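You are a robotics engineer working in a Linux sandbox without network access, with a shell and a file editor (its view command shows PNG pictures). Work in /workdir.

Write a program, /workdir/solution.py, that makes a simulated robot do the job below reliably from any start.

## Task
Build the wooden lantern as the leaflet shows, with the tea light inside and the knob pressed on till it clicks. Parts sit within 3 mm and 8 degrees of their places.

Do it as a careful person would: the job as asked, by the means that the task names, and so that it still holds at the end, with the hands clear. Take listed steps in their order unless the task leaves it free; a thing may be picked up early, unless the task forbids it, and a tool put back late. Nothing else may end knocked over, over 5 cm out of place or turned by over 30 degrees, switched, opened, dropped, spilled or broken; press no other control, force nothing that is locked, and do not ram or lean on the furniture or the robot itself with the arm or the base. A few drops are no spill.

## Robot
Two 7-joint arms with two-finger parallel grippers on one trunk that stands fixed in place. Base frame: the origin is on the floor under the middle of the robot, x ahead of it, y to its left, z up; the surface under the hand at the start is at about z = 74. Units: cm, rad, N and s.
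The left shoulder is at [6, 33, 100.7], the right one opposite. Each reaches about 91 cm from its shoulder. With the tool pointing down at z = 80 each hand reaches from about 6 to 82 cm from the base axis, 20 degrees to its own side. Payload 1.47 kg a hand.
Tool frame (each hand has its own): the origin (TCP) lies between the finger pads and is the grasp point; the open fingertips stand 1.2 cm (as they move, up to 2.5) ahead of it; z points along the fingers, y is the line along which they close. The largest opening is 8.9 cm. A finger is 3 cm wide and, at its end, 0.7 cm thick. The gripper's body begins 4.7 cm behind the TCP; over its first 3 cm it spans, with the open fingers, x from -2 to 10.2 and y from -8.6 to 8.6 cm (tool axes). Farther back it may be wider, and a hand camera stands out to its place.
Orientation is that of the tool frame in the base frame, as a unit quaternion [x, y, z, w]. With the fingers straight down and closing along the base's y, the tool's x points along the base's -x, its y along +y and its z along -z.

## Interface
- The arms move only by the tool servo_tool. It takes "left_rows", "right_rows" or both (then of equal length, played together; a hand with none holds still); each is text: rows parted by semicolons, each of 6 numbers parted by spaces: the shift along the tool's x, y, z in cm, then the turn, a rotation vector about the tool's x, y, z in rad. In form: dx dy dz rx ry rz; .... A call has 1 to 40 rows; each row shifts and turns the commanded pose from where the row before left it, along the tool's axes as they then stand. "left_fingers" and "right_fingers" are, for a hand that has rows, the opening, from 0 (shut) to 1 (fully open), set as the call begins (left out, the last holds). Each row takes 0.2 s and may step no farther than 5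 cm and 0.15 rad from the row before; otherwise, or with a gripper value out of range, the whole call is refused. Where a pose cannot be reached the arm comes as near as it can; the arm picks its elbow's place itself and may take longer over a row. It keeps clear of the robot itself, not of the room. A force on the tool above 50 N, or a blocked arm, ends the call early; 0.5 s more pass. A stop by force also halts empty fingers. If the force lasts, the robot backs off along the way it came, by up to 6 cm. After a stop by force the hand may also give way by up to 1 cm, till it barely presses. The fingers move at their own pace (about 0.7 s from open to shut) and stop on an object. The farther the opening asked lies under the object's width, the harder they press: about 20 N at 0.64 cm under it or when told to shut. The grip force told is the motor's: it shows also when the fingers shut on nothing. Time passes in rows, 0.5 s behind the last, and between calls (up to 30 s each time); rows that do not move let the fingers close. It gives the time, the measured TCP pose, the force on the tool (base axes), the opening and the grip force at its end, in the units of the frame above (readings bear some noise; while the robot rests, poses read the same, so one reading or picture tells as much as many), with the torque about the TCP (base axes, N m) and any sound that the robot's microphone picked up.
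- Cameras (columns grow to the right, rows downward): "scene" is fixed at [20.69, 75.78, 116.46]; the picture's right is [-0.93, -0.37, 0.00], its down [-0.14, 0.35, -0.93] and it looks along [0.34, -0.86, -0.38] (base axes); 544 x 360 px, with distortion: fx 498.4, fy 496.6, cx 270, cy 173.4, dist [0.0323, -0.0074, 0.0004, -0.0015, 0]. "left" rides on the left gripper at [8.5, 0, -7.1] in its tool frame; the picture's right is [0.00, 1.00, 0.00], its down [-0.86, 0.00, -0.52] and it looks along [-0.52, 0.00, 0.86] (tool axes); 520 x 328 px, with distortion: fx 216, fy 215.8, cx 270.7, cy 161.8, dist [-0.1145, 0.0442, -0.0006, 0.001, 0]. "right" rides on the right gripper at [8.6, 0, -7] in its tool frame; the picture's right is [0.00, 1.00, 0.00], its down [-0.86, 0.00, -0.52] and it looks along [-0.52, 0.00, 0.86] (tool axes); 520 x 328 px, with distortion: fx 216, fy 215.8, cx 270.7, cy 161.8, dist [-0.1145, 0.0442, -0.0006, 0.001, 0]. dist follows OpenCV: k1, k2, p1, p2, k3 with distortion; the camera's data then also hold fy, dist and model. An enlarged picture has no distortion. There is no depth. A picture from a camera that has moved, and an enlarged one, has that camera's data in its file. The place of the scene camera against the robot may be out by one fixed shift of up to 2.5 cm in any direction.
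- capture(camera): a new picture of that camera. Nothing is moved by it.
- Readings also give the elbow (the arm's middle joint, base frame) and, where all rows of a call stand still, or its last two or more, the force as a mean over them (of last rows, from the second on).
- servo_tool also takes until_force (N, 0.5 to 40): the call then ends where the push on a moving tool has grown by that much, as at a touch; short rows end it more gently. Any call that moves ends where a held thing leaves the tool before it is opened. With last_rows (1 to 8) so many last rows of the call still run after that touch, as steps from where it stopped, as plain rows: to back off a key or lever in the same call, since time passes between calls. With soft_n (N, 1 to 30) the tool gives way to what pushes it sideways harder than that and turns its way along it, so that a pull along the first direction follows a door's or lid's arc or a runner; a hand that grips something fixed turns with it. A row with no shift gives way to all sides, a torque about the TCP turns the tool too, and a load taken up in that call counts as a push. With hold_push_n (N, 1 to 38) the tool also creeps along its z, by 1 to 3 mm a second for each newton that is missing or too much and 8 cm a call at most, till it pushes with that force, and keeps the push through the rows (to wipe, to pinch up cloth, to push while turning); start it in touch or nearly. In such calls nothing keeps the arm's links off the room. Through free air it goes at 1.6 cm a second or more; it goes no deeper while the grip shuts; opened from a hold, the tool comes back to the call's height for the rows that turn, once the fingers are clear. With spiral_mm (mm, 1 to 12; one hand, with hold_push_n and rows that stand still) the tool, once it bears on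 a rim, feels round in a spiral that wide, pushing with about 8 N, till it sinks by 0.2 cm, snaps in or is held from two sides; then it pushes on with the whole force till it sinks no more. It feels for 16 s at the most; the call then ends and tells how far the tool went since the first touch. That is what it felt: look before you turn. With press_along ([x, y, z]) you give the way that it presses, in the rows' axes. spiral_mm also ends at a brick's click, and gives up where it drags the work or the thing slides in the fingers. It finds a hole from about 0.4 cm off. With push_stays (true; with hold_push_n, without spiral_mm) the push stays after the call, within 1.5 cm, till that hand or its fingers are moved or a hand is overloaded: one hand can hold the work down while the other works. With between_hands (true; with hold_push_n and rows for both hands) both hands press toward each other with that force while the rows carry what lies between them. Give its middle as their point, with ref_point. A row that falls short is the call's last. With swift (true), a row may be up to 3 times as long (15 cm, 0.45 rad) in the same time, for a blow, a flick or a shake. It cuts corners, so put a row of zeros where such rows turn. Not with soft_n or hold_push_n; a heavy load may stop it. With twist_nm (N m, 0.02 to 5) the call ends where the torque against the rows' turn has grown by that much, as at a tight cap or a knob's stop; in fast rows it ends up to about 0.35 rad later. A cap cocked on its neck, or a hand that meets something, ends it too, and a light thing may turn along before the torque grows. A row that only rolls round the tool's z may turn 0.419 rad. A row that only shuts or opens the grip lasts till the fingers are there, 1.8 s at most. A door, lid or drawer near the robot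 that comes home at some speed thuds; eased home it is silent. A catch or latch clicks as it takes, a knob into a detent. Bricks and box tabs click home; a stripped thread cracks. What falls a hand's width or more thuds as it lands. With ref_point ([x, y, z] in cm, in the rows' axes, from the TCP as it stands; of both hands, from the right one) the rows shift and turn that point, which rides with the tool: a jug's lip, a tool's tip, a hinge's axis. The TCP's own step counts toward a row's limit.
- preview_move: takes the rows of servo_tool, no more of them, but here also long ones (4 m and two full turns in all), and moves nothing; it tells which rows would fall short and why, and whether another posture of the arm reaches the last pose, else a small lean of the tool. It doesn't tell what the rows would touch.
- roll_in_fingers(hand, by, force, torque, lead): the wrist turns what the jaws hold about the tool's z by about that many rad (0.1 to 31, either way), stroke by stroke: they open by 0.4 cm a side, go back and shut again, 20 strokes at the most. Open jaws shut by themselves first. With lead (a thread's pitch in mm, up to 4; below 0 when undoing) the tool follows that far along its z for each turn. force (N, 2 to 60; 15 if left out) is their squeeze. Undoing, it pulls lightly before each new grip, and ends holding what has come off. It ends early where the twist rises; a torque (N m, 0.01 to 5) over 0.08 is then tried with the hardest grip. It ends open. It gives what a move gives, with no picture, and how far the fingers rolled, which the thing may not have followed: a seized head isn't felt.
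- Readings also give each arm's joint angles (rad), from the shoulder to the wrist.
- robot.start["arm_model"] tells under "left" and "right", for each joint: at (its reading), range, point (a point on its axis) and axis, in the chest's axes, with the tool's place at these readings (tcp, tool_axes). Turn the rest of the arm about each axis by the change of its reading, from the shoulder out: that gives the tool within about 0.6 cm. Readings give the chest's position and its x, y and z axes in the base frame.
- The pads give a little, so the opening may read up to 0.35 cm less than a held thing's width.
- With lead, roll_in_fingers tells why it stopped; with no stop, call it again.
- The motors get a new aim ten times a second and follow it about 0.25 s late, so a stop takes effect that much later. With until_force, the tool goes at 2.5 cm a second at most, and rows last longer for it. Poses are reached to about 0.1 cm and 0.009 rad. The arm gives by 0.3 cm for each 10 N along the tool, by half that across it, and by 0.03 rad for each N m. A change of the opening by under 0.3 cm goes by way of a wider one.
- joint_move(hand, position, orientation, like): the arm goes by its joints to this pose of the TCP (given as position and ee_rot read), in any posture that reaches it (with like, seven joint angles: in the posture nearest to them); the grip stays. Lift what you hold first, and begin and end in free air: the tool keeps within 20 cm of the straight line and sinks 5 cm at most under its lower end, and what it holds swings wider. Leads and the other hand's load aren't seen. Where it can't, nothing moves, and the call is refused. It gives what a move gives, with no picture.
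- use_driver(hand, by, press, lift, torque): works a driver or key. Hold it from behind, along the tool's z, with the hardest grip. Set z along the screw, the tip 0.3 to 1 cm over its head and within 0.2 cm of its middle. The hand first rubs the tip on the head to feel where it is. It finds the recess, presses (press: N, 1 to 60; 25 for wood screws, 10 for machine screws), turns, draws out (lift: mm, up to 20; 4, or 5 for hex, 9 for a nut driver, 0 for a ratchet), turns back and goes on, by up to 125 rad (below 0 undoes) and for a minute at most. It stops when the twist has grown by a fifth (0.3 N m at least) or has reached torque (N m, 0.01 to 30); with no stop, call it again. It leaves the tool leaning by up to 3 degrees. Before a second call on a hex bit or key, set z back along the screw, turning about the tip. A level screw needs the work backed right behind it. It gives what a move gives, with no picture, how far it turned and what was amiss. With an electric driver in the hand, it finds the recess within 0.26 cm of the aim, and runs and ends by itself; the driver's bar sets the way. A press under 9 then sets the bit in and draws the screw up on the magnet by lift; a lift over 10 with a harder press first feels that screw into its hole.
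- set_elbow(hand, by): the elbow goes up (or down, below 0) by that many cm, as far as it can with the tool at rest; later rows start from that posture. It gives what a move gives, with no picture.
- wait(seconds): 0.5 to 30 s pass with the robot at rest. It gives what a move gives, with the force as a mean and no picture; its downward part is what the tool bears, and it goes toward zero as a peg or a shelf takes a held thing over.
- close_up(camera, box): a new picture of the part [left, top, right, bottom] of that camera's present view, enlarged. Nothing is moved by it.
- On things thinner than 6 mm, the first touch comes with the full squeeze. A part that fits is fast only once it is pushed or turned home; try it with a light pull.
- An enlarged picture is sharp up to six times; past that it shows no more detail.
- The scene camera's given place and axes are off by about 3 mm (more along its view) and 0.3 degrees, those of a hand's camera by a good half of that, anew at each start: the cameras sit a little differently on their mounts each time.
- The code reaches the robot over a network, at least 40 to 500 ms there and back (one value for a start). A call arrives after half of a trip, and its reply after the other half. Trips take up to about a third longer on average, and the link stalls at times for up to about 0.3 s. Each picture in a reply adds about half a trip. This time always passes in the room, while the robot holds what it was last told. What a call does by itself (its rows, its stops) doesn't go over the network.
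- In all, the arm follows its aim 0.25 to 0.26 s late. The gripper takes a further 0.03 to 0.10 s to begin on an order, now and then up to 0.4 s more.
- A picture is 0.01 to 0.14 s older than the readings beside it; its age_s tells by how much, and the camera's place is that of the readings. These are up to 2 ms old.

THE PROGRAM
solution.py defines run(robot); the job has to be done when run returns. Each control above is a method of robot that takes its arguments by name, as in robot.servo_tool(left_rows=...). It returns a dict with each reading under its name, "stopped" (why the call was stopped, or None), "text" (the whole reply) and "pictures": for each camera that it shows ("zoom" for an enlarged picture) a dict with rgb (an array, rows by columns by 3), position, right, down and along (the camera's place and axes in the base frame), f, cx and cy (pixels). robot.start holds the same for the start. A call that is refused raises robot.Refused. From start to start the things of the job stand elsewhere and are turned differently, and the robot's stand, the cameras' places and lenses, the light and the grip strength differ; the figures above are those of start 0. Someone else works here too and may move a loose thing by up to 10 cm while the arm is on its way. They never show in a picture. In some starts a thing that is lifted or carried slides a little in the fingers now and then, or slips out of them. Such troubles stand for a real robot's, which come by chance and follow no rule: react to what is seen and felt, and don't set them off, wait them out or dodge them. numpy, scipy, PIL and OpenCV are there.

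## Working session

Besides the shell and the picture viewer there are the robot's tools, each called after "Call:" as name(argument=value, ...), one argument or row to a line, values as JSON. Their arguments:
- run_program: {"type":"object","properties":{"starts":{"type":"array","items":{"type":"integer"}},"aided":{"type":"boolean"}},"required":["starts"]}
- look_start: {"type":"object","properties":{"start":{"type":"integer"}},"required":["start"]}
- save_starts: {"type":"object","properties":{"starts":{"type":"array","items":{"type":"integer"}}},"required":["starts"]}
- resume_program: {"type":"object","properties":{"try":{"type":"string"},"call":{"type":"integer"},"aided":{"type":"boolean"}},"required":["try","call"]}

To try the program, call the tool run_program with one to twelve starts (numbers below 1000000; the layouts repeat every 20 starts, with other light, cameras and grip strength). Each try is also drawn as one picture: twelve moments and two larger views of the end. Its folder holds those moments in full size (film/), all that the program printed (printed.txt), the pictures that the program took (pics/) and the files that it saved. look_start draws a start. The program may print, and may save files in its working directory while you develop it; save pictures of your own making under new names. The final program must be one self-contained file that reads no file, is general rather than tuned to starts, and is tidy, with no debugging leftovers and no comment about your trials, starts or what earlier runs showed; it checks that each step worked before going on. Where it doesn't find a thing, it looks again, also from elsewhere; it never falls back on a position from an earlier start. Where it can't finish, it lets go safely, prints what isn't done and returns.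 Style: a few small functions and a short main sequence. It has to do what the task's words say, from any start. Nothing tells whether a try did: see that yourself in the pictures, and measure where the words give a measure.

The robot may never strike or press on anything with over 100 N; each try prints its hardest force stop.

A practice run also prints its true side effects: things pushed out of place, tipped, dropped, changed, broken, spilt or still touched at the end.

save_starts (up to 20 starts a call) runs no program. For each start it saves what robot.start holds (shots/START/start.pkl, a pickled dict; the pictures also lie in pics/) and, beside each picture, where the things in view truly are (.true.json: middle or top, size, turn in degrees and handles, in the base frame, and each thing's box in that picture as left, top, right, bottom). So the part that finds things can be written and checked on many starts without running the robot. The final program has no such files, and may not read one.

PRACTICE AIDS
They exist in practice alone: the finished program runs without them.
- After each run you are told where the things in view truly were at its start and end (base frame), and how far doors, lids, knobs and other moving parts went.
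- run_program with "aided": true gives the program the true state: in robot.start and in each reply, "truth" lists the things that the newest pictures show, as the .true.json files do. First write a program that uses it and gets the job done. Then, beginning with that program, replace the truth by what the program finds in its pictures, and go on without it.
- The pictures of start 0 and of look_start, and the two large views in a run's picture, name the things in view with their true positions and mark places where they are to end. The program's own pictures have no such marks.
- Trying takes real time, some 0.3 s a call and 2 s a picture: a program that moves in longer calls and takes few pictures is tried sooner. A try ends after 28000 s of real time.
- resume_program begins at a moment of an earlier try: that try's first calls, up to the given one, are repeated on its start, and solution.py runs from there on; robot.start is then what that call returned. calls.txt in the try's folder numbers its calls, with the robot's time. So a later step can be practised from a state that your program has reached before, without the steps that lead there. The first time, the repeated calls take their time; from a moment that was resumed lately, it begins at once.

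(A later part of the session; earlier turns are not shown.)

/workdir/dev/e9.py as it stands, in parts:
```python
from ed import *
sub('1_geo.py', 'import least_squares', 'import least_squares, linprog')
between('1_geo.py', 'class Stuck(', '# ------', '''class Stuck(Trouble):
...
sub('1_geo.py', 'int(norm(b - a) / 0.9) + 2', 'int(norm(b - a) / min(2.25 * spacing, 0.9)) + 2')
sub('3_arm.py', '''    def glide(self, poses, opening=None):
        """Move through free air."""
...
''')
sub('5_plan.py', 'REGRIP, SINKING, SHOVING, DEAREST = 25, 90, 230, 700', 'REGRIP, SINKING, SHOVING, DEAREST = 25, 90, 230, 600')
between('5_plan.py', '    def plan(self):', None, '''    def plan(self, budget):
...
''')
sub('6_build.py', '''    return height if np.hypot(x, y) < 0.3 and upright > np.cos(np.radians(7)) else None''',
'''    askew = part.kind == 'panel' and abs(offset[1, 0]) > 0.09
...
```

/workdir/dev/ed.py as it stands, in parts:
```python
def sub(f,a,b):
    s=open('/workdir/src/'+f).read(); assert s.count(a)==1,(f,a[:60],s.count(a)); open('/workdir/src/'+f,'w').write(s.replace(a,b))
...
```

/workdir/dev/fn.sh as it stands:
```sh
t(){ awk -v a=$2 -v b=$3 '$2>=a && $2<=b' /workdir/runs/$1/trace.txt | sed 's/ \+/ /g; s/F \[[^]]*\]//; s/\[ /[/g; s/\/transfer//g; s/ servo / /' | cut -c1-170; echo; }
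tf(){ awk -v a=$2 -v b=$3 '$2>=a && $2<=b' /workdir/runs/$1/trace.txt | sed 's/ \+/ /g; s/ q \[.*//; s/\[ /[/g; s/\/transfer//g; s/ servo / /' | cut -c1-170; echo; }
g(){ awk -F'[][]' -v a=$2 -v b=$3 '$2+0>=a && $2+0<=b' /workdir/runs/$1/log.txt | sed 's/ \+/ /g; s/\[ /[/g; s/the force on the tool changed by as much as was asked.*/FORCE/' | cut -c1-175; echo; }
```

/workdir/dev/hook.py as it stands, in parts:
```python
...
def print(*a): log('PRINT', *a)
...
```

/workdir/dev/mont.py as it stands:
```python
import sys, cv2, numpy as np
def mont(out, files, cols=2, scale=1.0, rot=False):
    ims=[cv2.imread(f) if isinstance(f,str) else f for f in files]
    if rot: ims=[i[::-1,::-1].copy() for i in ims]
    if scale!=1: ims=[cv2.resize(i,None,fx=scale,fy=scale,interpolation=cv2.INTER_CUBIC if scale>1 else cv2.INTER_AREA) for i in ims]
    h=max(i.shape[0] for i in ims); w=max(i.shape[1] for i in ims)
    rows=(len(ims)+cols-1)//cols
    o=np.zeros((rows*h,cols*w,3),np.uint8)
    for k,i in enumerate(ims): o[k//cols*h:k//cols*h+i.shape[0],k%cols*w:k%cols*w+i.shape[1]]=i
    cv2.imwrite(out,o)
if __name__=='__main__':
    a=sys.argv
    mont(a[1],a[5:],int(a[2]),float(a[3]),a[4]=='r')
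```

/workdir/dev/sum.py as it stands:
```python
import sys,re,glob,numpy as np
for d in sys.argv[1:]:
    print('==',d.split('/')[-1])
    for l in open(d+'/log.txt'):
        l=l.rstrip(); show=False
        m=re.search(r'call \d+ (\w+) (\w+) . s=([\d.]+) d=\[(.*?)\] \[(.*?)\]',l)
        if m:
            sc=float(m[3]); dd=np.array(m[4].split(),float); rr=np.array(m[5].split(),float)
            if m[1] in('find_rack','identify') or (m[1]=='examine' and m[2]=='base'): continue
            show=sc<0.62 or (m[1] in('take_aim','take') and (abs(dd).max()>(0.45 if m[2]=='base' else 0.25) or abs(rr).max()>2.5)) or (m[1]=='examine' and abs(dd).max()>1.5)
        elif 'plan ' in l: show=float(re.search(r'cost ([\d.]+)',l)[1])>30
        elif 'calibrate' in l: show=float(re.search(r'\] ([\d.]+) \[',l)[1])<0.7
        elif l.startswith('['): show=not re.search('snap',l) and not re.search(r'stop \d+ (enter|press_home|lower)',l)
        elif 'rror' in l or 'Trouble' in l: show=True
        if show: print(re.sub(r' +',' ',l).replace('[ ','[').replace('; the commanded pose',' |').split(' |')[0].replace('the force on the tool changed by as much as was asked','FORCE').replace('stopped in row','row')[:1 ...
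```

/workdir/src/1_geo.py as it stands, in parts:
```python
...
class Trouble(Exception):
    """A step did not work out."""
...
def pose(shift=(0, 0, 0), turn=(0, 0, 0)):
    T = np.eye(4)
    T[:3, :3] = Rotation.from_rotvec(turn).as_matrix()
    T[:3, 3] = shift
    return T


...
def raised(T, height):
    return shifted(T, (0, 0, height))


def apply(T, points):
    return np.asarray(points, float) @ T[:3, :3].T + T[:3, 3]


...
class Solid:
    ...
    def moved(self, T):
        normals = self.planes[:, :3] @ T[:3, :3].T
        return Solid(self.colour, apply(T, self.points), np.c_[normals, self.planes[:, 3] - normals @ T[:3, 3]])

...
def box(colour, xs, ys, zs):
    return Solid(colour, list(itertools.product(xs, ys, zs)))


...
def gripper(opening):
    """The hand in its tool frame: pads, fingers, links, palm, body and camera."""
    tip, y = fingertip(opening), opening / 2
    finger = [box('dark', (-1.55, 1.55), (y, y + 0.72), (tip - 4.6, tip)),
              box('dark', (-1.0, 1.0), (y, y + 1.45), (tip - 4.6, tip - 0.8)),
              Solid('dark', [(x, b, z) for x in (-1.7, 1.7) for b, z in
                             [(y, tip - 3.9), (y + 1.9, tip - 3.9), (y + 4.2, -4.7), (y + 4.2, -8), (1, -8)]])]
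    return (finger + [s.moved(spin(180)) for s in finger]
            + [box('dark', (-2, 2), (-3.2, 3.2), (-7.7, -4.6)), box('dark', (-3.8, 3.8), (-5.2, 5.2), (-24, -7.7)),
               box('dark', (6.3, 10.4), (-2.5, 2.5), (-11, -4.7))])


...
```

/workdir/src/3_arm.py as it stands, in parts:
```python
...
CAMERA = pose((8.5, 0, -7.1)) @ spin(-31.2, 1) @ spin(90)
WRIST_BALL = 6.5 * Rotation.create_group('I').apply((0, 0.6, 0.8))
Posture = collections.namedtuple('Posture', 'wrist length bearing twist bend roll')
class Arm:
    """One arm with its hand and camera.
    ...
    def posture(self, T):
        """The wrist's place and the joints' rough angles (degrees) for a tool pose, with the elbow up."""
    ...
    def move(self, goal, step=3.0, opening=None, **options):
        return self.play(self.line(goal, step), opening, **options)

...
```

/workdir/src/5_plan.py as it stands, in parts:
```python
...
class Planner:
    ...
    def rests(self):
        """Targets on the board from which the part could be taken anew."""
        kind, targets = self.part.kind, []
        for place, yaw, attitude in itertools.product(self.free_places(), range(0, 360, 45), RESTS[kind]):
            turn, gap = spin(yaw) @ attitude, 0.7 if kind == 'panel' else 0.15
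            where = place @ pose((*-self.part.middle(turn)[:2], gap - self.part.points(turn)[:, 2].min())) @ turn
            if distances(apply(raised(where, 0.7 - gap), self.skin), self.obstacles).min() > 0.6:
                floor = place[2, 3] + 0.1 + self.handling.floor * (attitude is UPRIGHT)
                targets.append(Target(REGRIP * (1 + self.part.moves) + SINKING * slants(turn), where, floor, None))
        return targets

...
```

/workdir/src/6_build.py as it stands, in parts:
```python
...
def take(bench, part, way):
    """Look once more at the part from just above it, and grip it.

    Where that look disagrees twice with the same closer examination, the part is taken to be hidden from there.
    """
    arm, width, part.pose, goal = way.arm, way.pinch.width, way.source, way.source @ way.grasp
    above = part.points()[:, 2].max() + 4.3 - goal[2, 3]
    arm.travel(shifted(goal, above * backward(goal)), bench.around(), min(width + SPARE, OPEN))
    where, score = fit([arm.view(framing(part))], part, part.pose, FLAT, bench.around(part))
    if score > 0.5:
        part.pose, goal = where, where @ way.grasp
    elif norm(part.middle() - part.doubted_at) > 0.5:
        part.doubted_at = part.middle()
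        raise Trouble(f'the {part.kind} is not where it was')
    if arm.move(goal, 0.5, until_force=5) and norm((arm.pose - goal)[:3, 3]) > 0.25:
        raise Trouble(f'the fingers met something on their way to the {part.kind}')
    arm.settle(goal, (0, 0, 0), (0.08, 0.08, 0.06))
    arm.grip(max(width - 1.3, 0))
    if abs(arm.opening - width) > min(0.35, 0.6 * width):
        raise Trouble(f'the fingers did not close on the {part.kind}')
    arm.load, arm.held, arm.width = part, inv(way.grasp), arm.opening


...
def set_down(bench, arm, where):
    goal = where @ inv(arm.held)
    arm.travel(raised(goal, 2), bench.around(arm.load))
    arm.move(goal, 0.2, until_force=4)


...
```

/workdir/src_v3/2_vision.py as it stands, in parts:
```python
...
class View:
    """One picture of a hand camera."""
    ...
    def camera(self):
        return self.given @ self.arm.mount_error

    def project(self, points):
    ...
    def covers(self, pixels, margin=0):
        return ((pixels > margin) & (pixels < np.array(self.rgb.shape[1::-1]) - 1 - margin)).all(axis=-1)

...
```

```bash
cd /workdir && python3 dev/sum.py runs/022_start*
```

```text
== 022_start60
[28] fit#2 call 12 find_leaflet leaflet l s=0.61 d=[0.15 12.12 0.01] [-0. 0. 1.] at [80. 4.72 87.26] tilt 0 err [0.3 0.22 -0.04] tyaw -89.0 ttilt 0 of 13 first 0.31
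[109] plan knob r w2.48 cost 34 rest pick [62 2 77] yaw 174 lean -30 [50 35 31 24 -72] put [51 -27 78] yaw 135 lean -30 [33 16 45 27 -99] call 49
[835] PRINT The lantern is built.
[843] end real 854 cpu 63
== 022_start63
[24] fit#2 call 11 find_leaflet leaflet l s=0.41 d=[0.34 11.93 0. ] [0.1 0. -1.1] at [78.39 -8.47 87.25] tilt 0 of 13 first 0.18
[966] PRINT The lantern is built.
[974] end real 952 cpu 93
== 022_start70
[98] plan knob r w2.48 cost 32 rest pick [75 0 78] yaw 199 lean -22 [60 26 3 33 -10] put [71 -27 78] yaw 180 lean -22 [49 5 4 15 -9] call 48
[207] fit#14 call 108 take_aim post l s=0.60 d=[-0. 0.05 0.08] [0.1 -0. 0. ] at [68.96 -0.63 84.99] tilt 0 err [0.16 0.07 -0.01] tyaw -90.0 ttilt 0 of 15 first 0.60
[410] stop 225 cross/travel/enter [60.05, 19.75, 98.29] [-0.9, 0.0, -0.2] row 9 (left hand): the held thing left the tool
[412] PRINT Trying again: the panel slipped out of the fingers
[418] fit#38 call 231 examine panel l s=0.07 d=[0.31 -0. 0.07] [9.3 2.2 3.4] at [60.87 19.07 93.1 ] tilt 7 err [-2.13 -1.93 13. ] tyaw -90.0 ttilt 0
[433] identify panel near [60.55 19.07 93.04] s=0.74 at [52.25 21.64 74.96] z [-1. 0.04 -0. ] err [0.15 0.04 -0.14] tyaw -92.0 ttilt 90 cpu 4
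[456] PRINT Putting off: the panel is hard to take where it lies
[651] plan panel l w7.3 cost 76 rest pick [48 22 77] yaw 178 lean 0 [36 -15 0 29 12] put [51 39 77] yaw 90 lean 0 [38 7 0 31 -97] call 344
[685] fit#62 call 347 take panel l s=0.53 d=[-0.03 0.07 -0.02] [-0. -0.1 -0. ] at [52.25 21.64 75.1 ] tilt 90 err [0.15 0.04 -0. ] tyaw -92.0 ttilt 90
[715] plan panel l w7.3 cost 38 seat pick [51 39 77] yaw 90 lean -52 [47 28 36 73 -148] put [59 3 89] yaw -0 lean 37 [42 -33 37 21 -118] call 364
[752] stop 372 cross/travel/enter [53.1, 30.18, 85.38] [0.5, -2.0, 1.1] row 9 (left hand): the held thing left the tool
[754] PRINT Trying again: the panel slipped out of the fingers
[768] fit#66 call 382 examine panel l s=0.14 d=[-0.2 -0.46 -0.46] [4.2 -3.1 0.1] at [53.11 25.96 81.84] tilt 69 err [0.61 -7.04 6.04] tyaw 176.0 ttilt 90
[783] identify panel near [53.31 26.41 82.3 ] s=0.97 at [52.64 33.05 75.65] z [0.06 1. -0.01] err [0.14 0.05 -0.15] tyaw 176.0 ttilt 90 cpu 3
[806] plan panel l w7.3 cost 76 seat pick [52 36 78] yaw 82 lean -52 [45 24 41 69 -158] put [59 3 89] yaw -0 lean 37 [42 -33 38 21 -119] call 400
[1030] fit#99 call 505 take_aim roof r s=0.97 d=[0.03 -0.01 -0.27] [0. -0.1 0. ] at [65. 3.36 92.93] tilt 0 err [-0. -0.04 0.13] tyaw -90.0 ttilt 0
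[1030] fit#100 call 505 take_aim base r s=0.30 d=[-0.01 -0.02 0. ] [0. -0. 0.4] at [64.92 3.4 75.74] tilt 0 err [-0.08 -0. -0.06] tyaw -90.0 ttilt 0
[1095] PRINT The lantern is built.
[1101] end real 1091 cpu 186
== 022_start74
[183] fit#12 call 94 take_aim post l s=0.61 d=[-0. -0.15 0.02] [0. -0.2 -0. ] at [54.2 -15.73 84.62] tilt 0 err [-0. -0.13 -0.08] tyaw -180.0 ttilt 0 of 15 first 0.61
[340] fit#30 call 191 take_aim post l s=0.71 d=[0.04 -0.22 -1.62] [-1.2 -0.2 -0. ] at [45.71 -16.02 83.3 ] tilt 1 err [0.01 -0.22 0.4 ] tyaw -179.0 ttilt 1 of 15 first 0.59
[351] stop 198 settle/enter/seat_load [45.88, -15.65, 89.87] [0.1, 0.2, 0.5] row 2 (left hand): FORCE
[358] stop 203 settle/enter/seat_load [45.77, -15.74, 89.86] [0.1, -0.1, 1.4] row 2 (left hand): FORCE
[366] stop 208 settle/enter/seat_load [45.96, -15.55, 89.87] [-0.9, 0.9, -0.2] row 2 (left hand): FORCE
[372] stop 213 settle/enter/seat_load [45.82, -15.39, 89.88] [-0.3, -0.7, 0.0] row 2 (left hand): FORCE
[731] fit#76 call 426 take_aim frame r s=0.87 d=[0.09 0.07 -0.49] [-0.2 0.2 0. ] at [50.05 -11.03 90.21] tilt 1 err [0.05 0.07 0.01] tyaw -90.0 ttilt 1
[808] PRINT Putting off: the knob is hard to take where it lies
[835] PRINT Putting off: the knob is hard to take where it lies
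[888] plan knob r w2.48 cost 216 rest pick [66 -38 77] yaw 15 lean 22 [44 -6 16 12 -144] put [56 -32 78] yaw 180 lean 23 [52 1 0 70 0] call 496
[966] plan knob r w2.48 cost 170 rest pick [55 -34 77] yaw 265 lean -60 [48 -23 46 74 147] put [56 -33 78] yaw 135 lean 30 [53 -8 14 73 -28] call 522
[1013] PRINT Trying again: the knob slipped out of the fingers
[1020] fit#95 call 535 examine knob r s=0.82 d=[-0.64 -2.21 -2.16] [67.9 3. -3.9] at [54.88 -34.5 76.16] tilt 112 err [-0.02 0.1 0.06] tyaw 178.0 ttilt 90 of 20 first 0.40
[1033] plan knob r w2.48 cost 184 rest pick [55 -34 78] yaw 90 lean 0 [41 -2 1 35 -88] put [56 -33 78] yaw 135 lean 23 [50 -5 12 63 -30] call 541
[1109] plan knob r w2.48 cost 87 rest pick [55 -31 78] yaw -51 lean 24 [37 8 33 26 86] put [55 -41 78] yaw 90 lean -52 [45 10 46 64 -141] call 568
[1250] PRINT The lantern is built.
[1257] end real 1326 cpu 276
== 022_start75
[290] fit#26 call 160 take_aim post l s=0.57 d=[0. 0.08 -0.06] [0. 0.5 0. ] at [60.95 -5.68 84.7 ] tilt 1 err [0.25 0.12 -0.1 ] tyaw -90.0 ttilt 0 of 15 first 0.57
[298] fit#28 call 165 take_aim post l s=0.59 d=[0.05 -0. -0.12] [0. 0.8 -0. ] at [61.05 -5.66 84.74] tilt 1 err [0.25 0.04 -0.16] tyaw -90.0 ttilt 0 of 15 first 0.59
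[313] fit#32 call 175 take_aim post l s=0.57 d=[-0.03 0. -0. ] [0. -0.1 0. ] at [61.05 -5.77 84.79] tilt 0 err [0.25 0.13 -0.21] tyaw -90.0 ttilt 2 of 15 first 0.57
[738] PRINT Putting off: the knob is hard to take where it lies
[765] plan knob r w2.48 cost 146 rest pick [74 -43 77] yaw 77 lean 30 [61 -17 25 65 -70] put [61 -34 78] yaw 270 lean -60 [54 -21 43 80 141] call 428
[845] plan knob r w2.48 cost 66 rest pick [61 -31 77] yaw 89 lean -60 [55 22 42 81 -141] put [52 -32 78] yaw 180 lean 30 [52 1 0 77 0] call 454
[891] stop 462 settle/take/transfer [61.67, -30.36, 78.65] [0.0, -0.1, -0.1] row 2 (right hand): the arm was blocked (hand on something outside)
[894] PRINT Trying again: the fingers did not close on the knob
[917] plan knob r w2.48 cost 66 rest pick [61 -32 78] yaw -86 lean 30 [49 11 28 53 57] put [71 -24 78] yaw 270 lean -60 [60 -10 47 79 127] call 475
[1040] PRINT The lantern is built.
[1046] end real 1100 cpu 206
== 022_start77
[364] fit#32 call 206 take_aim post l s=0.59 d=[-0.02 -0.01 0.01] [0. 0.1 -0. ] at [60.88 -10.86 84.82] tilt 0 err [-0.02 -0.06 -0.08] tyaw -90.0 ttilt 0 of 15 first 0.59
[436] fit#40 call 249 take_aim post l s=0.58 d=[0.05 -0.07 -0.12] [0.1 1. -0. ] at [61.14 -2.25 84.57] tilt 1 err [0.04 -0.05 -0.23] tyaw -91.0 ttilt 0 of 15 first 0.58
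[552] fit#52 call 313 take_aim panel l s=0.86 d=[0.02 -0.12 -0.87] [0. 0.1 0. ] at [64.97 -10.75 93.08] tilt 0 err [-0.03 -0.15 0.68] tyaw 180.0 ttilt 1 of 6 first 0.57
[852] PRINT The lantern is built.
[859] end real 896 cpu 70
```

```bash
cd /workdir && . dev/fn.sh && g 022_start75 735 1000 | grep -v "fit#.*base" && t 022_start75 845 900
```

```text
[738] PRINT Putting off: the knob is hard to take where it lies
[738] fit#80 call 417 examine knob r s=1.00 d=[-0.02 -0.02 -0.05] [-2.1 1.6 0.2] at [73.81 -41.45 75.26] tilt 177 err [-0.09 -0.05 -0.04] tyaw -12.0 ttilt 180 of 20 first 1.00
[750] fit#81 call 422 examine knob r s=1.00 d=[0.02 -0.02 -0.02] [-1.8 1.2 -0.5] at [73.83 -41.47 75.28] tilt 178 err [-0.07 -0.07 -0.02] tyaw -12.0 ttilt 180 of 20 first 1.00
[765] plan knob r w2.48 cost 146 rest pick [74 -43 77] yaw 77 lean 30 [61 -17 25 65 -70] put [61 -34 78] yaw 270 lean -60 [54 -21 43 80 141] call 428
[802] fit#83 call 431 take knob r s=0.99 d=[-0.04 0.04 -0. ] [-0. -0. 0.1] at [73.79 -41.43 75.3 ] tilt 180 err [-0.11 -0.03 -0. ] tyaw -12.0 ttilt 180
[831] fit#84 call 448 examine knob r s=1.00 d=[-0.25 -0.08 -0.26] [0.6 -2.2 -0.5] at [60.66 -32.62 76.11] tilt 90 err [-0.04 -0.02 0.01] tyaw 179.0 ttilt 90 of 20 first 1.00
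[845] plan knob r w2.48 cost 66 rest pick [61 -31 77] yaw 89 lean -60 [55 22 42 81 -141] put [52 -32 78] yaw 180 lean 30 [52 1 0 77 0] call 454
[884] fit#86 call 457 take knob r s=1.00 d=[-0.03 0.02 0.01] [0. -0. -0.1] at [60.62 -32.6 76.13] tilt 90 err [-0.08 -0. 0.03] tyaw 179.0 ttilt 90
[891] stop 462 settle/take/transfer [61.67, -30.36, 78.65] [0.0, -0.1, -0.1] stopped in row 2 (right hand): the arm was blocked (hand on something outside); the commanded pose
[894] PRINT Trying again: the fingers did not close on the knob
[904] fit#87 call 469 examine knob r s=1.00 d=[0.79 -0.45 -0.05] [-7.5 8.8 3.9] at [61.42 -33.05 76.08] tilt 97 err [-0.08 -0.05 -0.02] tyaw -178.0 ttilt 90 of 20 first 1.00
[917] plan knob r w2.48 cost 66 rest pick [61 -32 78] yaw -86 lean 30 [49 11 28 53 57] put [71 -24 78] yaw 270 lean -60 [60 -10 47 79 127] call 475
[952] fit#89 call 478 take knob r s=1.00 d=[0.01 0.05 -0. ] [0. 0. -0.8] at [61.43 -33.01 76.12] tilt 90 err [-0.07 -0.01 0.02] tyaw -178.0 ttilt 90
[976] fit#90 call 492 examine knob r s=1.00 d=[-0.03 -0.07 -0.17] [-0.1 0.1 0. ] at [70.86 -22.5 76.15] tilt 0 err [-0.04 -0. -0.05] tyaw -169.0 ttilt 0 of 20 first 1.00
[989] plan knob r w2.48 cost 1 seat pick [71 -23 78] yaw 192 lean -7 [55 9 0 41 3] put [65 -2 96] yaw 201 lean -7 [59 28 1 66 -8] call 498

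453 845.3 r travel/look/examine [64.27, -1.44, 96.87]  w 8.88 0.1 q [0.2 0.52 0.44 1.45 -0.44 1. 0.77] e [24. -27. 123.]
455 881.5 r cross/travel/take [60.61, -30.77, 86.23]  w 4.48 0.1 q [0.45 0.69 -0.07 1.59 -0.89 1.48 2.36] e [26. -23. 120.]
456 884.1 r travel/take [60.67, -30.83, 81.69]  w 4.42 0.1 q [0.45 0.78 -0.07 1.58 -0.89 1.43 2.42] e [28. -23. 118.]
458 886.7 r take [61.45, -30.42, 78.73]  w 4.49 0.1 q [0.45 0.85 -0.08 1.54 -0.89 1.39 2.46] e [29. -22. 116.]
459 887.5 r settle/take [61.45, -30.42, 78.72]  w 4.49 0.1 q [0.45 0.85 -0.08 1.54 -0.89 1.39 2.46] e [29. -22. 116.]
460 888.5 r settle/take [61.47, -30.39, 78.64]  w 4.49 0.1 q [0.45 0.86 -0.08 1.54 -0.89 1.38 2.45] e [29. -22. 116.]
461 889.4 r settle/take [61.41, -30.4, 78.63]  w 4.49 0.0 q [0.45 0.86 -0.08 1.53 -0.88 1.39 2.45] e [29. -22. 116.]
462 890.6 r settle/take [61.67, -30.36, 78.65]  w 4.45 0.1 q [0.45 0.86 -0.08 1.53 -0.88 1.38 2.46] e [29. -22. 116.]
463 891.6 r grip/take [61.62, -30.32, 78.73]  w 1.15 0.1 q [0.45 0.86 -0.08 1.53 -0.88 1.38 2.46] e [29. -22. 116.]
464 892.6 r grip/let_go [61.66, -30.34, 78.78]  w 2.34 0.1 q [0.45 0.86 -0.08 1.53 -0.88 1.39 2.46] e [29. -22. 116.]
465 894.4 r let_go [61.37, -30.34, 83.5]  w 2.34 0.0 q [0.46 0.75 -0.09 1.57 -0.87 1.43 2.4 ] e [28. -23. 118.]
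```

```bash
cd /workdir && . dev/fn.sh && g 022_start74 800 1250 | grep -v "fit#.*base" && tf 022_start74 966 1016
```

```text
[808] PRINT Putting off: the knob is hard to take where it lies
[808] fit#86 call 474 examine knob r s=0.99 d=[0.02 -0. 0.07] [-0.9 -0.3 -0.1] at [66.11 -37.58 75.37] tilt 179 err [0.01 0.02 0.07] tyaw 13.0 ttilt 180 of 20 first 0.99
[822] fit#87 call 479 examine knob r s=1.00 d=[0. -0. 0.09] [-0.8 -1.2 -1.2] at [66.11 -37.58 75.39] tilt 179 err [0.01 0.02 0.09] tyaw 13.0 ttilt 180 of 20 first 1.00
[835] PRINT Putting off: the knob is hard to take where it lies
[874] fit#89 call 490 examine knob r s=1.00 d=[-0.02 0.01 0.05] [1.9 -1.3 -120.2] at [66.09 -37.57 75.35] tilt 178 err [-0.01 0.03 0.05] tyaw 13.0 ttilt 180 of 20 first 0.99
[888] plan knob r w2.48 cost 216 rest pick [66 -38 77] yaw 15 lean 22 [44 -6 16 12 -144] put [56 -32 78] yaw 180 lean 23 [52 1 0 70 0] call 496
[925] fit#91 call 499 take knob r s=0.97 d=[0.04 -0.03 0.01] [0. 0. 0.] at [66.13 -37.6 75.31] tilt 180 err [0.03 -0. 0.01] tyaw 13.0 ttilt 180
[953] fit#92 call 516 examine knob r s=1.00 d=[-0.04 0.07 -0.13] [-0.5 -0.8 -0.1] at [55.57 -32.39 76.24] tilt 179 err [-0.03 0.11 0.04] tyaw 178.0 ttilt 180 of 20 first 1.00
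[966] plan knob r w2.48 cost 170 rest pick [55 -34 77] yaw 265 lean -60 [48 -23 46 74 147] put [56 -33 78] yaw 135 lean 30 [53 -8 14 73 -28] call 522
[1004] fit#94 call 525 take knob r s=1.00 d=[-0.02 -0.07 0.01] [-0. 0. 0.] at [55.55 -32.45 76.22] tilt 180 err [-0.05 0.05 0.02] tyaw 178.0 ttilt 180
[1013] PRINT Trying again: the knob slipped out of the fingers
[1020] fit#95 call 535 examine knob r s=0.82 d=[-0.64 -2.21 -2.16] [67.9 3. -3.9] at [54.88 -34.5 76.16] tilt 112 err [-0.02 0.1 0.06] tyaw 178.0 ttilt 90 of 20 first 0.40
[1033] plan knob r w2.48 cost 184 rest pick [55 -34 78] yaw 90 lean 0 [41 -2 1 35 -88] put [56 -33 78] yaw 135 lean 23 [50 -5 12 63 -30] call 541
[1068] fit#97 call 544 take knob r s=0.64 d=[0.04 -0.06 0.01] [0. -0. -1.1] at [54.92 -34.56 76.17] tilt 112 err [0.02 0.04 0.07] tyaw 178.0 ttilt 90
[1096] fit#98 call 562 examine knob r s=0.95 d=[0.08 0.77 -0.08] [7.5 11.2 -5.8] at [55.47 -31.75 76.23] tilt 77 err [0.07 0.05 0.13] tyaw -139.0 ttilt 90 of 20 first 0.95
[1109] plan knob r w2.48 cost 87 rest pick [55 -31 78] yaw -51 lean 24 [37 8 33 26 86] put [55 -41 78] yaw 90 lean -52 [45 10 46 64 -141] call 568
[1148] fit#100 call 571 take knob r s=0.82 d=[-0.08 0.02 0. ] [0. -0. 0.7] at [55.39 -31.73 76.23] tilt 77 err [-0.01 0.07 0.13] tyaw -139.0 ttilt 90
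[1178] fit#101 call 584 examine knob r s=1.00 d=[-0.06 0.39 -0.2 ] [-0.4 0.2 4.4] at [55.24 -41.97 76.21] tilt 1 err [0.04 0.03 0.01] tyaw -11.0 ttilt 0 of 20 first 1.00
[1192] plan knob r w2.48 cost 0 seat pick [55 -42 78] yaw 165 lean -0 [42 -10 0 36 -5] put [50 -11 96] yaw 200 lean -0 [46 27 0 62 -7] call 590
[1216] fit#103 call 593 take knob r s=0.90 d=[0. 0.02 0. ] [0. 0. 0.] at [55.24 -41.95 76.21] tilt 0 err [0.04 0.05 0.01] tyaw -11.0 ttilt 0
[1230] fit#104 call 602 take_aim knob r s=1.00 d=[-0.06 0.02 0.1 ] [-0.1 0.3 -0. ] at [50.04 -10.94 96.94] tilt 1 err [-0.06 0.06 0.04] tyaw 28.0 ttilt 0
[1239] SOUND snap 608 press_home/seat_load/transfer
[1250] fit#106 call 615 examine knob r s=1.00 d=[0.12 0.12 0.03] [-1.2 0.5 -1.2] at [50.19 -10.94 94.15] tilt 1 err [-0.01 0.06 0.05] tyaw 29.0 ttilt 0 of 20 first 1.00
[1250] PRINT The lantern is built.

521 966.0 r travel/look/examine [49.62, -11.0, 96.89] F [0.7, -0.3, -0.2] w 8.84 0.1
523 1002.3 r cross/travel/take [55.28, -33.98, 83.33] F [-0.4, 0.1, -0.2] w 4.49 0.1
524 1003.7 r travel/take [55.45, -33.98, 81.83] F [0.1, 1.0, -0.1] w 4.49 0.1
526 1006.3 r take [55.42, -34.15, 77.49] F [0.8, 0.0, -0.1] w 4.49 0.0
527 1007.1 r settle/take [55.4, -34.15, 77.52] F [-0.3, 0.2, 0.4] w 4.49 0.1
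528 1008.3 r grip/take [55.41, -34.15, 77.51] F [0.4, 0.3, -0.6] w 2.49 27.9
529 1010.3 r lift [55.39, -33.93, 79.61] F [0.2, 0.8, 0.9] w 1.21 0.0
530 1011.3 r grip/let_go [55.46, -34.01, 79.66] F [0.0, -0.3, -0.6] w 2.39 0.0
531 1013.1 r let_go [55.3, -34.13, 84.59] F [0.1, 0.0, -0.5] w 2.39 0.0
```

```bash
cd /workdir && ls runs/022_start75/ runs/022_start75/film; python3 - <<'E'
import pickle,numpy as np
np.set_printoptions(precision=1,suppress=True)
from scipy.spatial.transform import Rotation as R
s=pickle.load(open('shots/15/start.pkl','rb')); m=s['arm_model']['right']; c=np.array(s['chest position'])
q=np.array([0.45,0.86,-0.08,1.54,-0.89,1.39,2.46]); P=np.array(m['point'],float); A=np.array(m['axis'],float); tcp=np.array(m['tcp'],float); ax=np.array(m['tool_axes'],float)
for j in range(7):
    r=R.from_rotvec(A[j]*(q[j]-m['at'][j])); P[j+1:]=r.apply(P[j+1:]-P[j])+P[j] if j<6 else P[j+1:]; A[j+1:]=r.apply(A[j+1:]) if j<6 else A[j+1:]; tcp=r.apply(tcp-P[j])+P[j]; ax=r.apply(ax)
print(P+c,A,tcp+c,ax)
E
```

```text
runs/022_start75/:
calls.txt
film
film.png
fits.pkl
log.txt
pics
printed.txt
solution.py
states.pkl
trace.txt

runs/022_start75/film:
00_0s.png
01_47s.png
02_85s.png
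03_116s.png
04_163s.png
05_231s.png
06_323s.png
07_454s.png
08_628s.png
09_734s.png
10_889s.png
11_1047s.png
[[  6.  -33.  100.7]
 [  6.  -33.  100.7]
 [ 26.  -23.3 119.8]
 [ 29.2 -22.2 115.8]
 [ 56.3 -12.2  95.9]
 [ 56.3 -12.2  95.9]
 [ 61.3 -17.6  86. ]] [[ 0.   0.   1. ]
 [-0.4  0.9  0. ]
 [ 0.7  0.3  0.7]
 [-0.4  0.9 -0.1]
 [ 0.6  0.2 -0.7]
 [-0.8  0.3 -0.6]
 [ 0.  -0.9 -0.5]] [ 61.3 -30.6  78.5] [[-0.  -0.5  0.9]
 [-1.   0.  -0. ]
 [ 0.  -0.9 -0.5]]
```

View /workdir/runs/022_start75/film.png

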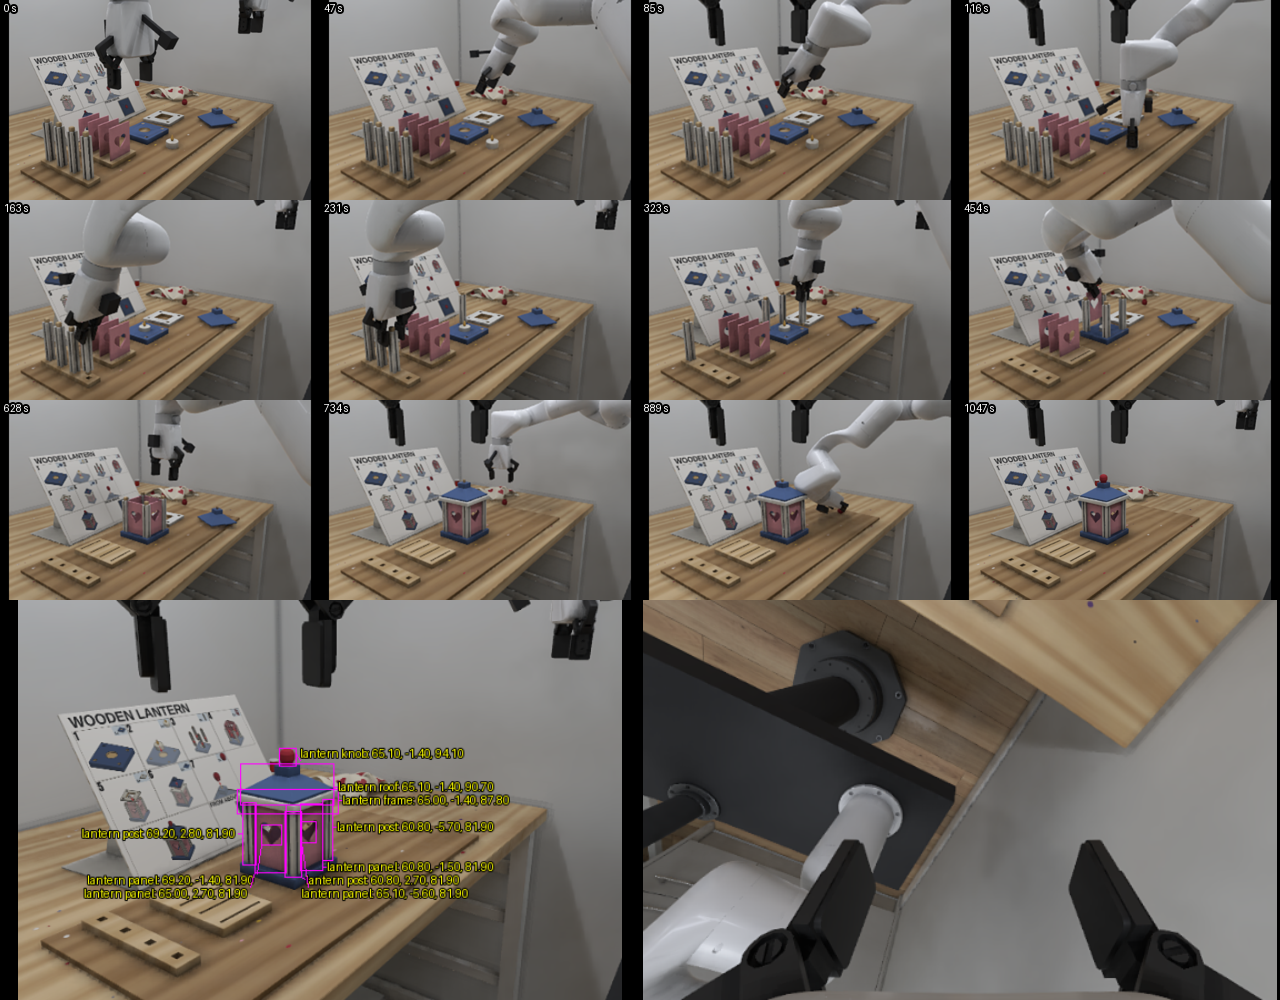

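```bash
cd /workdir && python3 -c "
import cv2,numpy as np
a=cv2.imread('runs/022_start75/film/10_889s.png'); b=cv2.imread('runs/022_start75/film/03_116s.png'); print(a.shape)
h,w=a.shape[:2]
c=lambda im,x0,x1,y0,y1: cv2.resize(im[int(y0*h):int(y1*h),int(x0*w):int(x1*w)],(600,500),interpolation=cv2.INTER_CUBIC)
cv2.imwrite('v/a.png',np.hstack([c(a,.33,.83,.05,.7),c(b,.3,.8,.05,.7)]))"
```

```text
(400, 640, 3)
```

View /workdir/v/a.png

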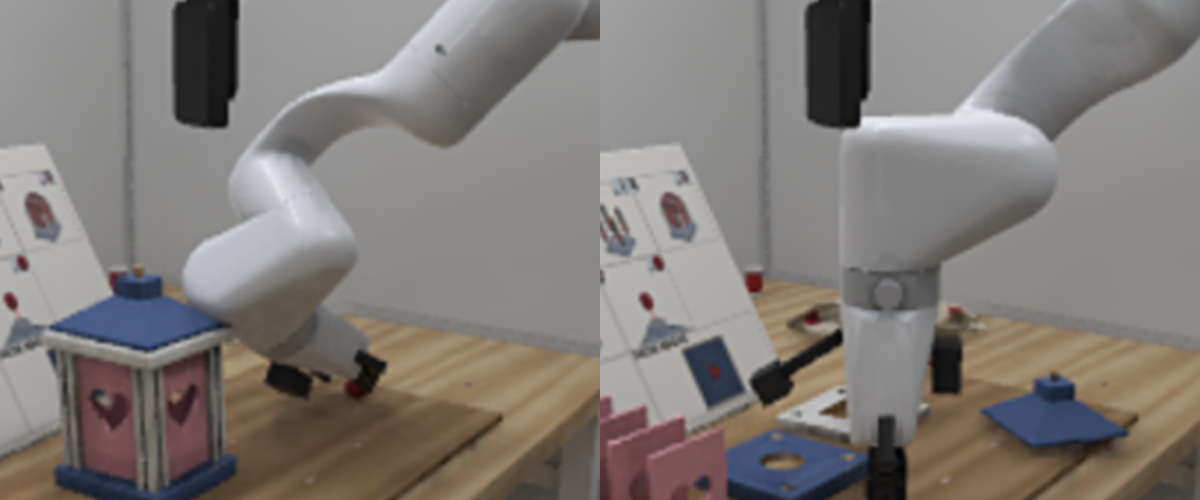

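```bash
cd /workdir && python3 -c "
import cv2,numpy as np
L=[('04_163s',0.05,.55),('05_231s',0.0,.5),('08_628s',.3,.8),('06_323s',.3,.8)]
o=[]
for n,x0,x1 in L:
    im=cv2.imread('runs/022_start75/film/%s.png'%n); h,w=im.shape[:2]
    o.append(cv2.resize(im[:int(.8*h),int(x0*w):int(x1*w)],(400,400),interpolation=cv2.INTER_CUBIC))
cv2.imwrite('v/a.png',np.hstack(o))"
```

```text
(no output)
```

View /workdir/v/a.png

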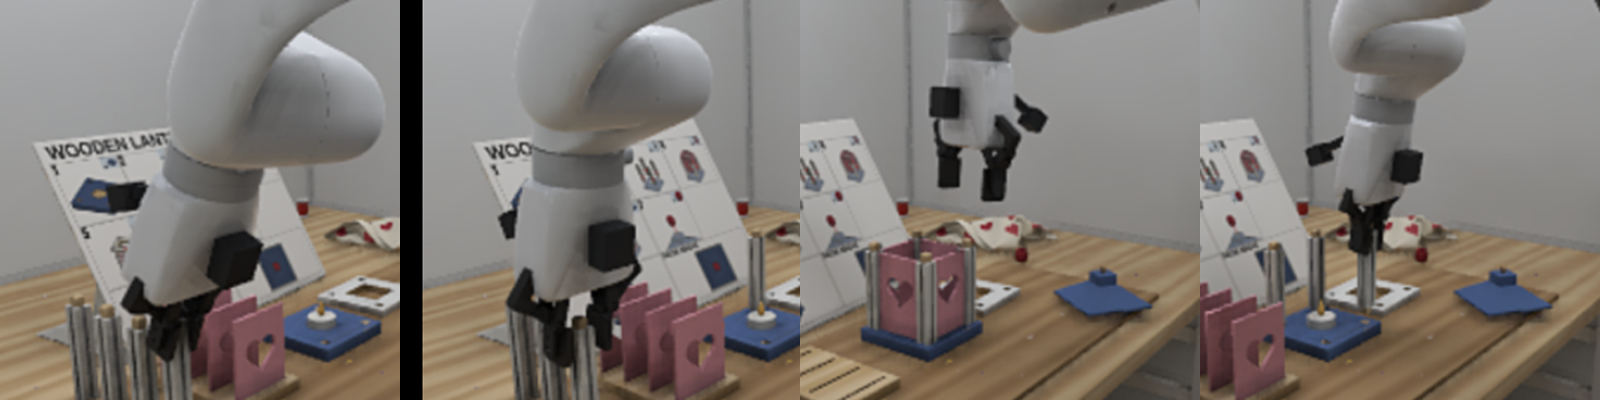

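```bash
cd /workdir/dev && cat > t26.py <<'E'
from off import *
o=[]
for n in sys.argv[1:]:
    st=pickle.load(open(f'../shots/{n}/start.pkl','rb'))
    class R: start=st
    a=Arm(R,'right'); v=View(a,st['pictures']['scene']); k=3
    im=cv2.resize(st['pictures']['scene']['rgb'][:,:,::-1],None,fx=k,fy=k,interpolation=cv2.INTER_CUBIC)
    for side in('right','left'):
        a=Arm(R,side)
        for s in gripper(8.9):
            p=(v.project(s.moved(a.pose).points)+.5)*k
            cv2.polylines(im,[cv2.convexHull(p.astype(np.int32))],1,(0,255,0),1)
    c=v.project(apply(Arm(R,'right').pose,(0,0,-10)))*k; c2=v.project(apply(Arm(R,'left').pose,(0,0,-10)))*k; print(n,c,c2,Arm(R,'right').pose[:3,3],Arm(R,'left').pose[:3,3])
    o.append(im[:500])
cv2.imwrite('../v/a.png',np.vstack(o))
E
python3 - <<'E'
from off import *
for n in range(40):
    st=pickle.load(open(f'../shots/{n}/start.pkl','rb'))
    class R: start=st
    for side in('right','left'):
        a=Arm(R,side); v=View(a,st['pictures']['scene']); c=v.project(apply(a.pose,[(0,0,-12),(0,0,-29)]))
        if v.covers(c[0],5): print(n,side,c.round().tolist())
E
```

```text
1 right [[282.0, 32.0], [282.0, -63.0]]
2 right [[274.0, 91.0], [274.0, 51.0]]
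2 left [[232.0, 111.0], [230.0, 65.0]]
3 right [[319.0, 24.0], [323.0, -62.0]]
3 left [[259.0, 66.0], [257.0, -52.0]]
4 right [[289.0, 8.0], [291.0, -101.0]]
5 right [[254.0, 29.0], [245.0, -133.0]]
6 right [[364.0, 64.0], [369.0, -23.0]]
6 left [[271.0, 48.0], [271.0, -79.0]]
8 right [[283.0, 7.0], [284.0, -99.0]]
9 right [[322.0, 168.0], [334.0, 127.0]]
9 left [[170.0, 74.0], [151.0, 20.0]]
10 right [[425.0, 136.0], [464.0, 85.0]]
11 right [[225.0, 20.0], [221.0, -86.0]]
11 left [[325.0, 22.0], [333.0, -176.0]]
12 right [[362.0, 37.0], [365.0, -48.0]]
13 left [[170.0, 58.0], [153.0, -124.0]]
14 right [[228.0, 20.0], [225.0, -81.0]]
14 left [[171.0, 44.0], [160.0, -122.0]]
15 right [[317.0, 130.0], [318.0, 99.0]]
15 left [[269.0, 142.0], [269.0, 106.0]]
17 left [[377.0, 23.0], [398.0, -189.0]]
18 right [[291.0, 54.0], [292.0, -26.0]]
18 left [[240.0, 48.0], [238.0, -59.0]]
21 right [[337.0, 28.0], [341.0, -84.0]]
24 right [[280.0, 44.0], [281.0, -54.0]]
24 left [[169.0, 24.0], [161.0, -134.0]]
25 right [[298.0, 42.0], [308.0, -75.0]]
25 left [[65.0, 39.0], [-47.0, -126.0]]
26 right [[335.0, 86.0], [338.0, 23.0]]
26 left [[273.0, 99.0], [273.0, 21.0]]
28 right [[295.0, 23.0], [297.0, -85.0]]
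29 right [[408.0, 112.0], [433.0, 63.0]]
29 left [[190.0, 144.0], [176.0, 102.0]]
30 right [[382.0, 12.0], [388.0, -102.0]]
31 left [[309.0, 30.0], [315.0, -185.0]]
34 left [[167.0, 5.0], [155.0, -162.0]]
36 right [[299.0, 77.0], [300.0, 3.0]]
36 left [[234.0, 69.0], [232.0, -44.0]]
37 right [[365.0, 72.0], [371.0, -10.0]]
37 left [[465.0, 244.0], [501.0, 30.0]]
38 right [[321.0, 31.0], [323.0, -77.0]]
39 right [[396.0, 42.0], [403.0, -66.0]]
```

```bash
cd /workdir/dev && cat > t26.py <<'E'
from off import *
o=[]
extra=[box('x',(-6.3,-3),(-1.7,1.7),(-11.7,-8))]
for n,side in [(9,'right'),(10,'right'),(37,'left'),(29,'left')]:
    st=pickle.load(open(f'../shots/{n}/start.pkl','rb'))
    class R: start=st
    a=Arm(R,side); v=View(a,st['pictures']['scene'])
    c=v.project(apply(a.pose,[(0,0,-14),(0,0,8),(0,0,-36)])); h=max(abs(c[1:]-c[0]).max(),30); k=200/h
    M=np.array([[k,0,200-k*c[0,0]],[0,k,200-k*c[0,1]]]); im=cv2.warpAffine(st['pictures']['scene']['rgb'][:,:,::-1],M,(400,400),flags=cv2.INTER_CUBIC)
    P=lambda X: cv2.convexHull((v.project(X)@M[:,:2].T+M[:,2]).astype(np.int32))
    for s in gripper(8.9)[6:]+extra: cv2.polylines(im,[P(s.moved(a.pose).points)],1,(0,255,0) if s.colour=='dark' else (0,0,255),1)
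    cv2.polylines(im,[P(a.posture(a.pose).wrist+WRIST_BALL)],1,(255,0,0),1); cv2.polylines(im,[P(apply(a.pose,(0,0,-24.7))+WRIST_BALL)],1,(0,255,255),1)
    o.append(im)
cv2.imwrite('../v/a.png',np.hstack(o))
E
python3 t26.py
```

```text
(no output)
```

View /workdir/v/a.png

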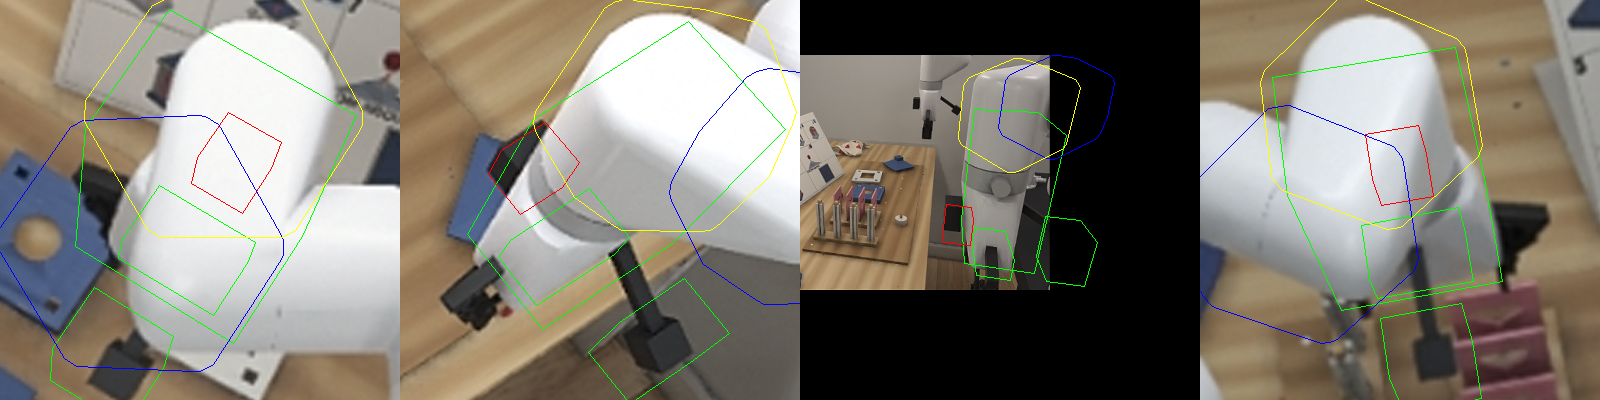

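```bash
cd /workdir/dev && python3 - <<'E'
from ed import *
sub('1_geo.py','''box('dark', (-3.8, 3.8), (-5.2, 5.2), (-24, -7.7)),
               box('dark', (6.3, 10.4), (-2.5, 2.5), (-11, -4.7))])''','''box('dark', (-3.8, 3.8), (-5.2, 5.2), (-29.5, -7.7)),
               box('dark', (6.3, 10.4), (-2.5, 2.5), (-11, -4.7)), box('dark', (-6.3, -3), (-1.7, 1.7), (-11.7, -8))])''')
sub('1_geo.py','pads, fingers, links, palm, body and camera.','pads, fingers, links, palm, body, camera and the block on its back.')
sub('3_arm.py',"WRIST_BALL = 6.5 *","WRIST_BALL = 7.5 *")
sub('5_plan.py',"0.7 if kind == 'panel' else 0.15","0.7 if kind in ('panel', 'knob') else 0.15")
sub('6_build.py','''    arm.move(goal, 0.2, until_force=4)
''','''    arm.move(raised(goal, -0.6), 0.2, until_force=4)
''')
sub('6_build.py','''    if arm.move(goal, 0.5, until_force=5) and norm((arm.pose - goal)[:3, 3]) > 0.25:
        raise Trouble(f'the fingers met something on their way to the {part.kind}')''','''    touched = arm.move(goal, 0.5, until_force=5)
    if norm((arm.pose - goal)[:3, 3]) > (0.25 if touched else 0.8):
        raise Trouble(f'the hand met something on its way to the {part.kind}')''')
E
cat t20.py; cat t14.py
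```

```text
from t21 import *
run=sys.argv[1]; S=list(records(run,'states'))
for i,s in enumerate(S):
    if s['n'] not in map(int,sys.argv[2:]): continue
    b,p=state(run,i); b.fixtures=[s for s in b.fixtures if s.colour!="white"]; find_leaflet(b,survey(run)); st=flat(b); seat=([T for k,T in st[13-len(b.parts):] if k==p.kind] or [st[-1][1]])[0]
    t=time.process_time(); P=Planner(b,p,seat); w=P.plan(DEAREST); print(s['n'],p.kind,p.middle(),desc(w),p.middle(w.target.pose),round(time.process_time()-t))
from off import *
from multiprocessing import Pool
C=pickle.load(open('cases.pkl','rb'))
def one(i):
    c=C[i]; b,p,seat=case(c); t=time.process_time(); out=f"{i} {c['run'][3:]:9} {p.kind:5} {p.middle().round().astype(int)} t{np.degrees(np.arccos(np.clip(p.pose[2,2],-1,1))):.0f}:"
    for k in range(4):
        try: w=Planner(b,p,seat).plan(DEAREST)
        except Stuck: out+=' NONE'; break
        f=lambda T: f"{np.round(w.arm.posture(T)[1:]).astype(int)}".replace('  ',' ').replace('  ',' ').replace('[ ','[')
        out+=f" {w.arm.side[0]}{w.pinch.width}/{w.cost:.0f}"+('s' if w.target.seat is not None else f"r{p.middle(w.target.pose)[:2].round().astype(int)}")
        if V: out+=f(w.source@w.grasp)+f(w.target.pose@w.grasp)
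        if w.target.seat is not None: break
        if w.target.cost!=REGRIP: out+=' ~'; break
        p.pose=raised(w.target.pose,b.board[2,3]-p.points(w.target.pose)[:,2].min()); b.arm=w.arm
    return out+f" ({time.process_time()-t:.0f}s)"
V='v' in sys.argv; ids=[int(a) for a in sys.argv[1:] if a!='v'] or range(len(C))
with Pool(2) as P:
    for o in P.imap(one,ids): print(o,flush=True)
```

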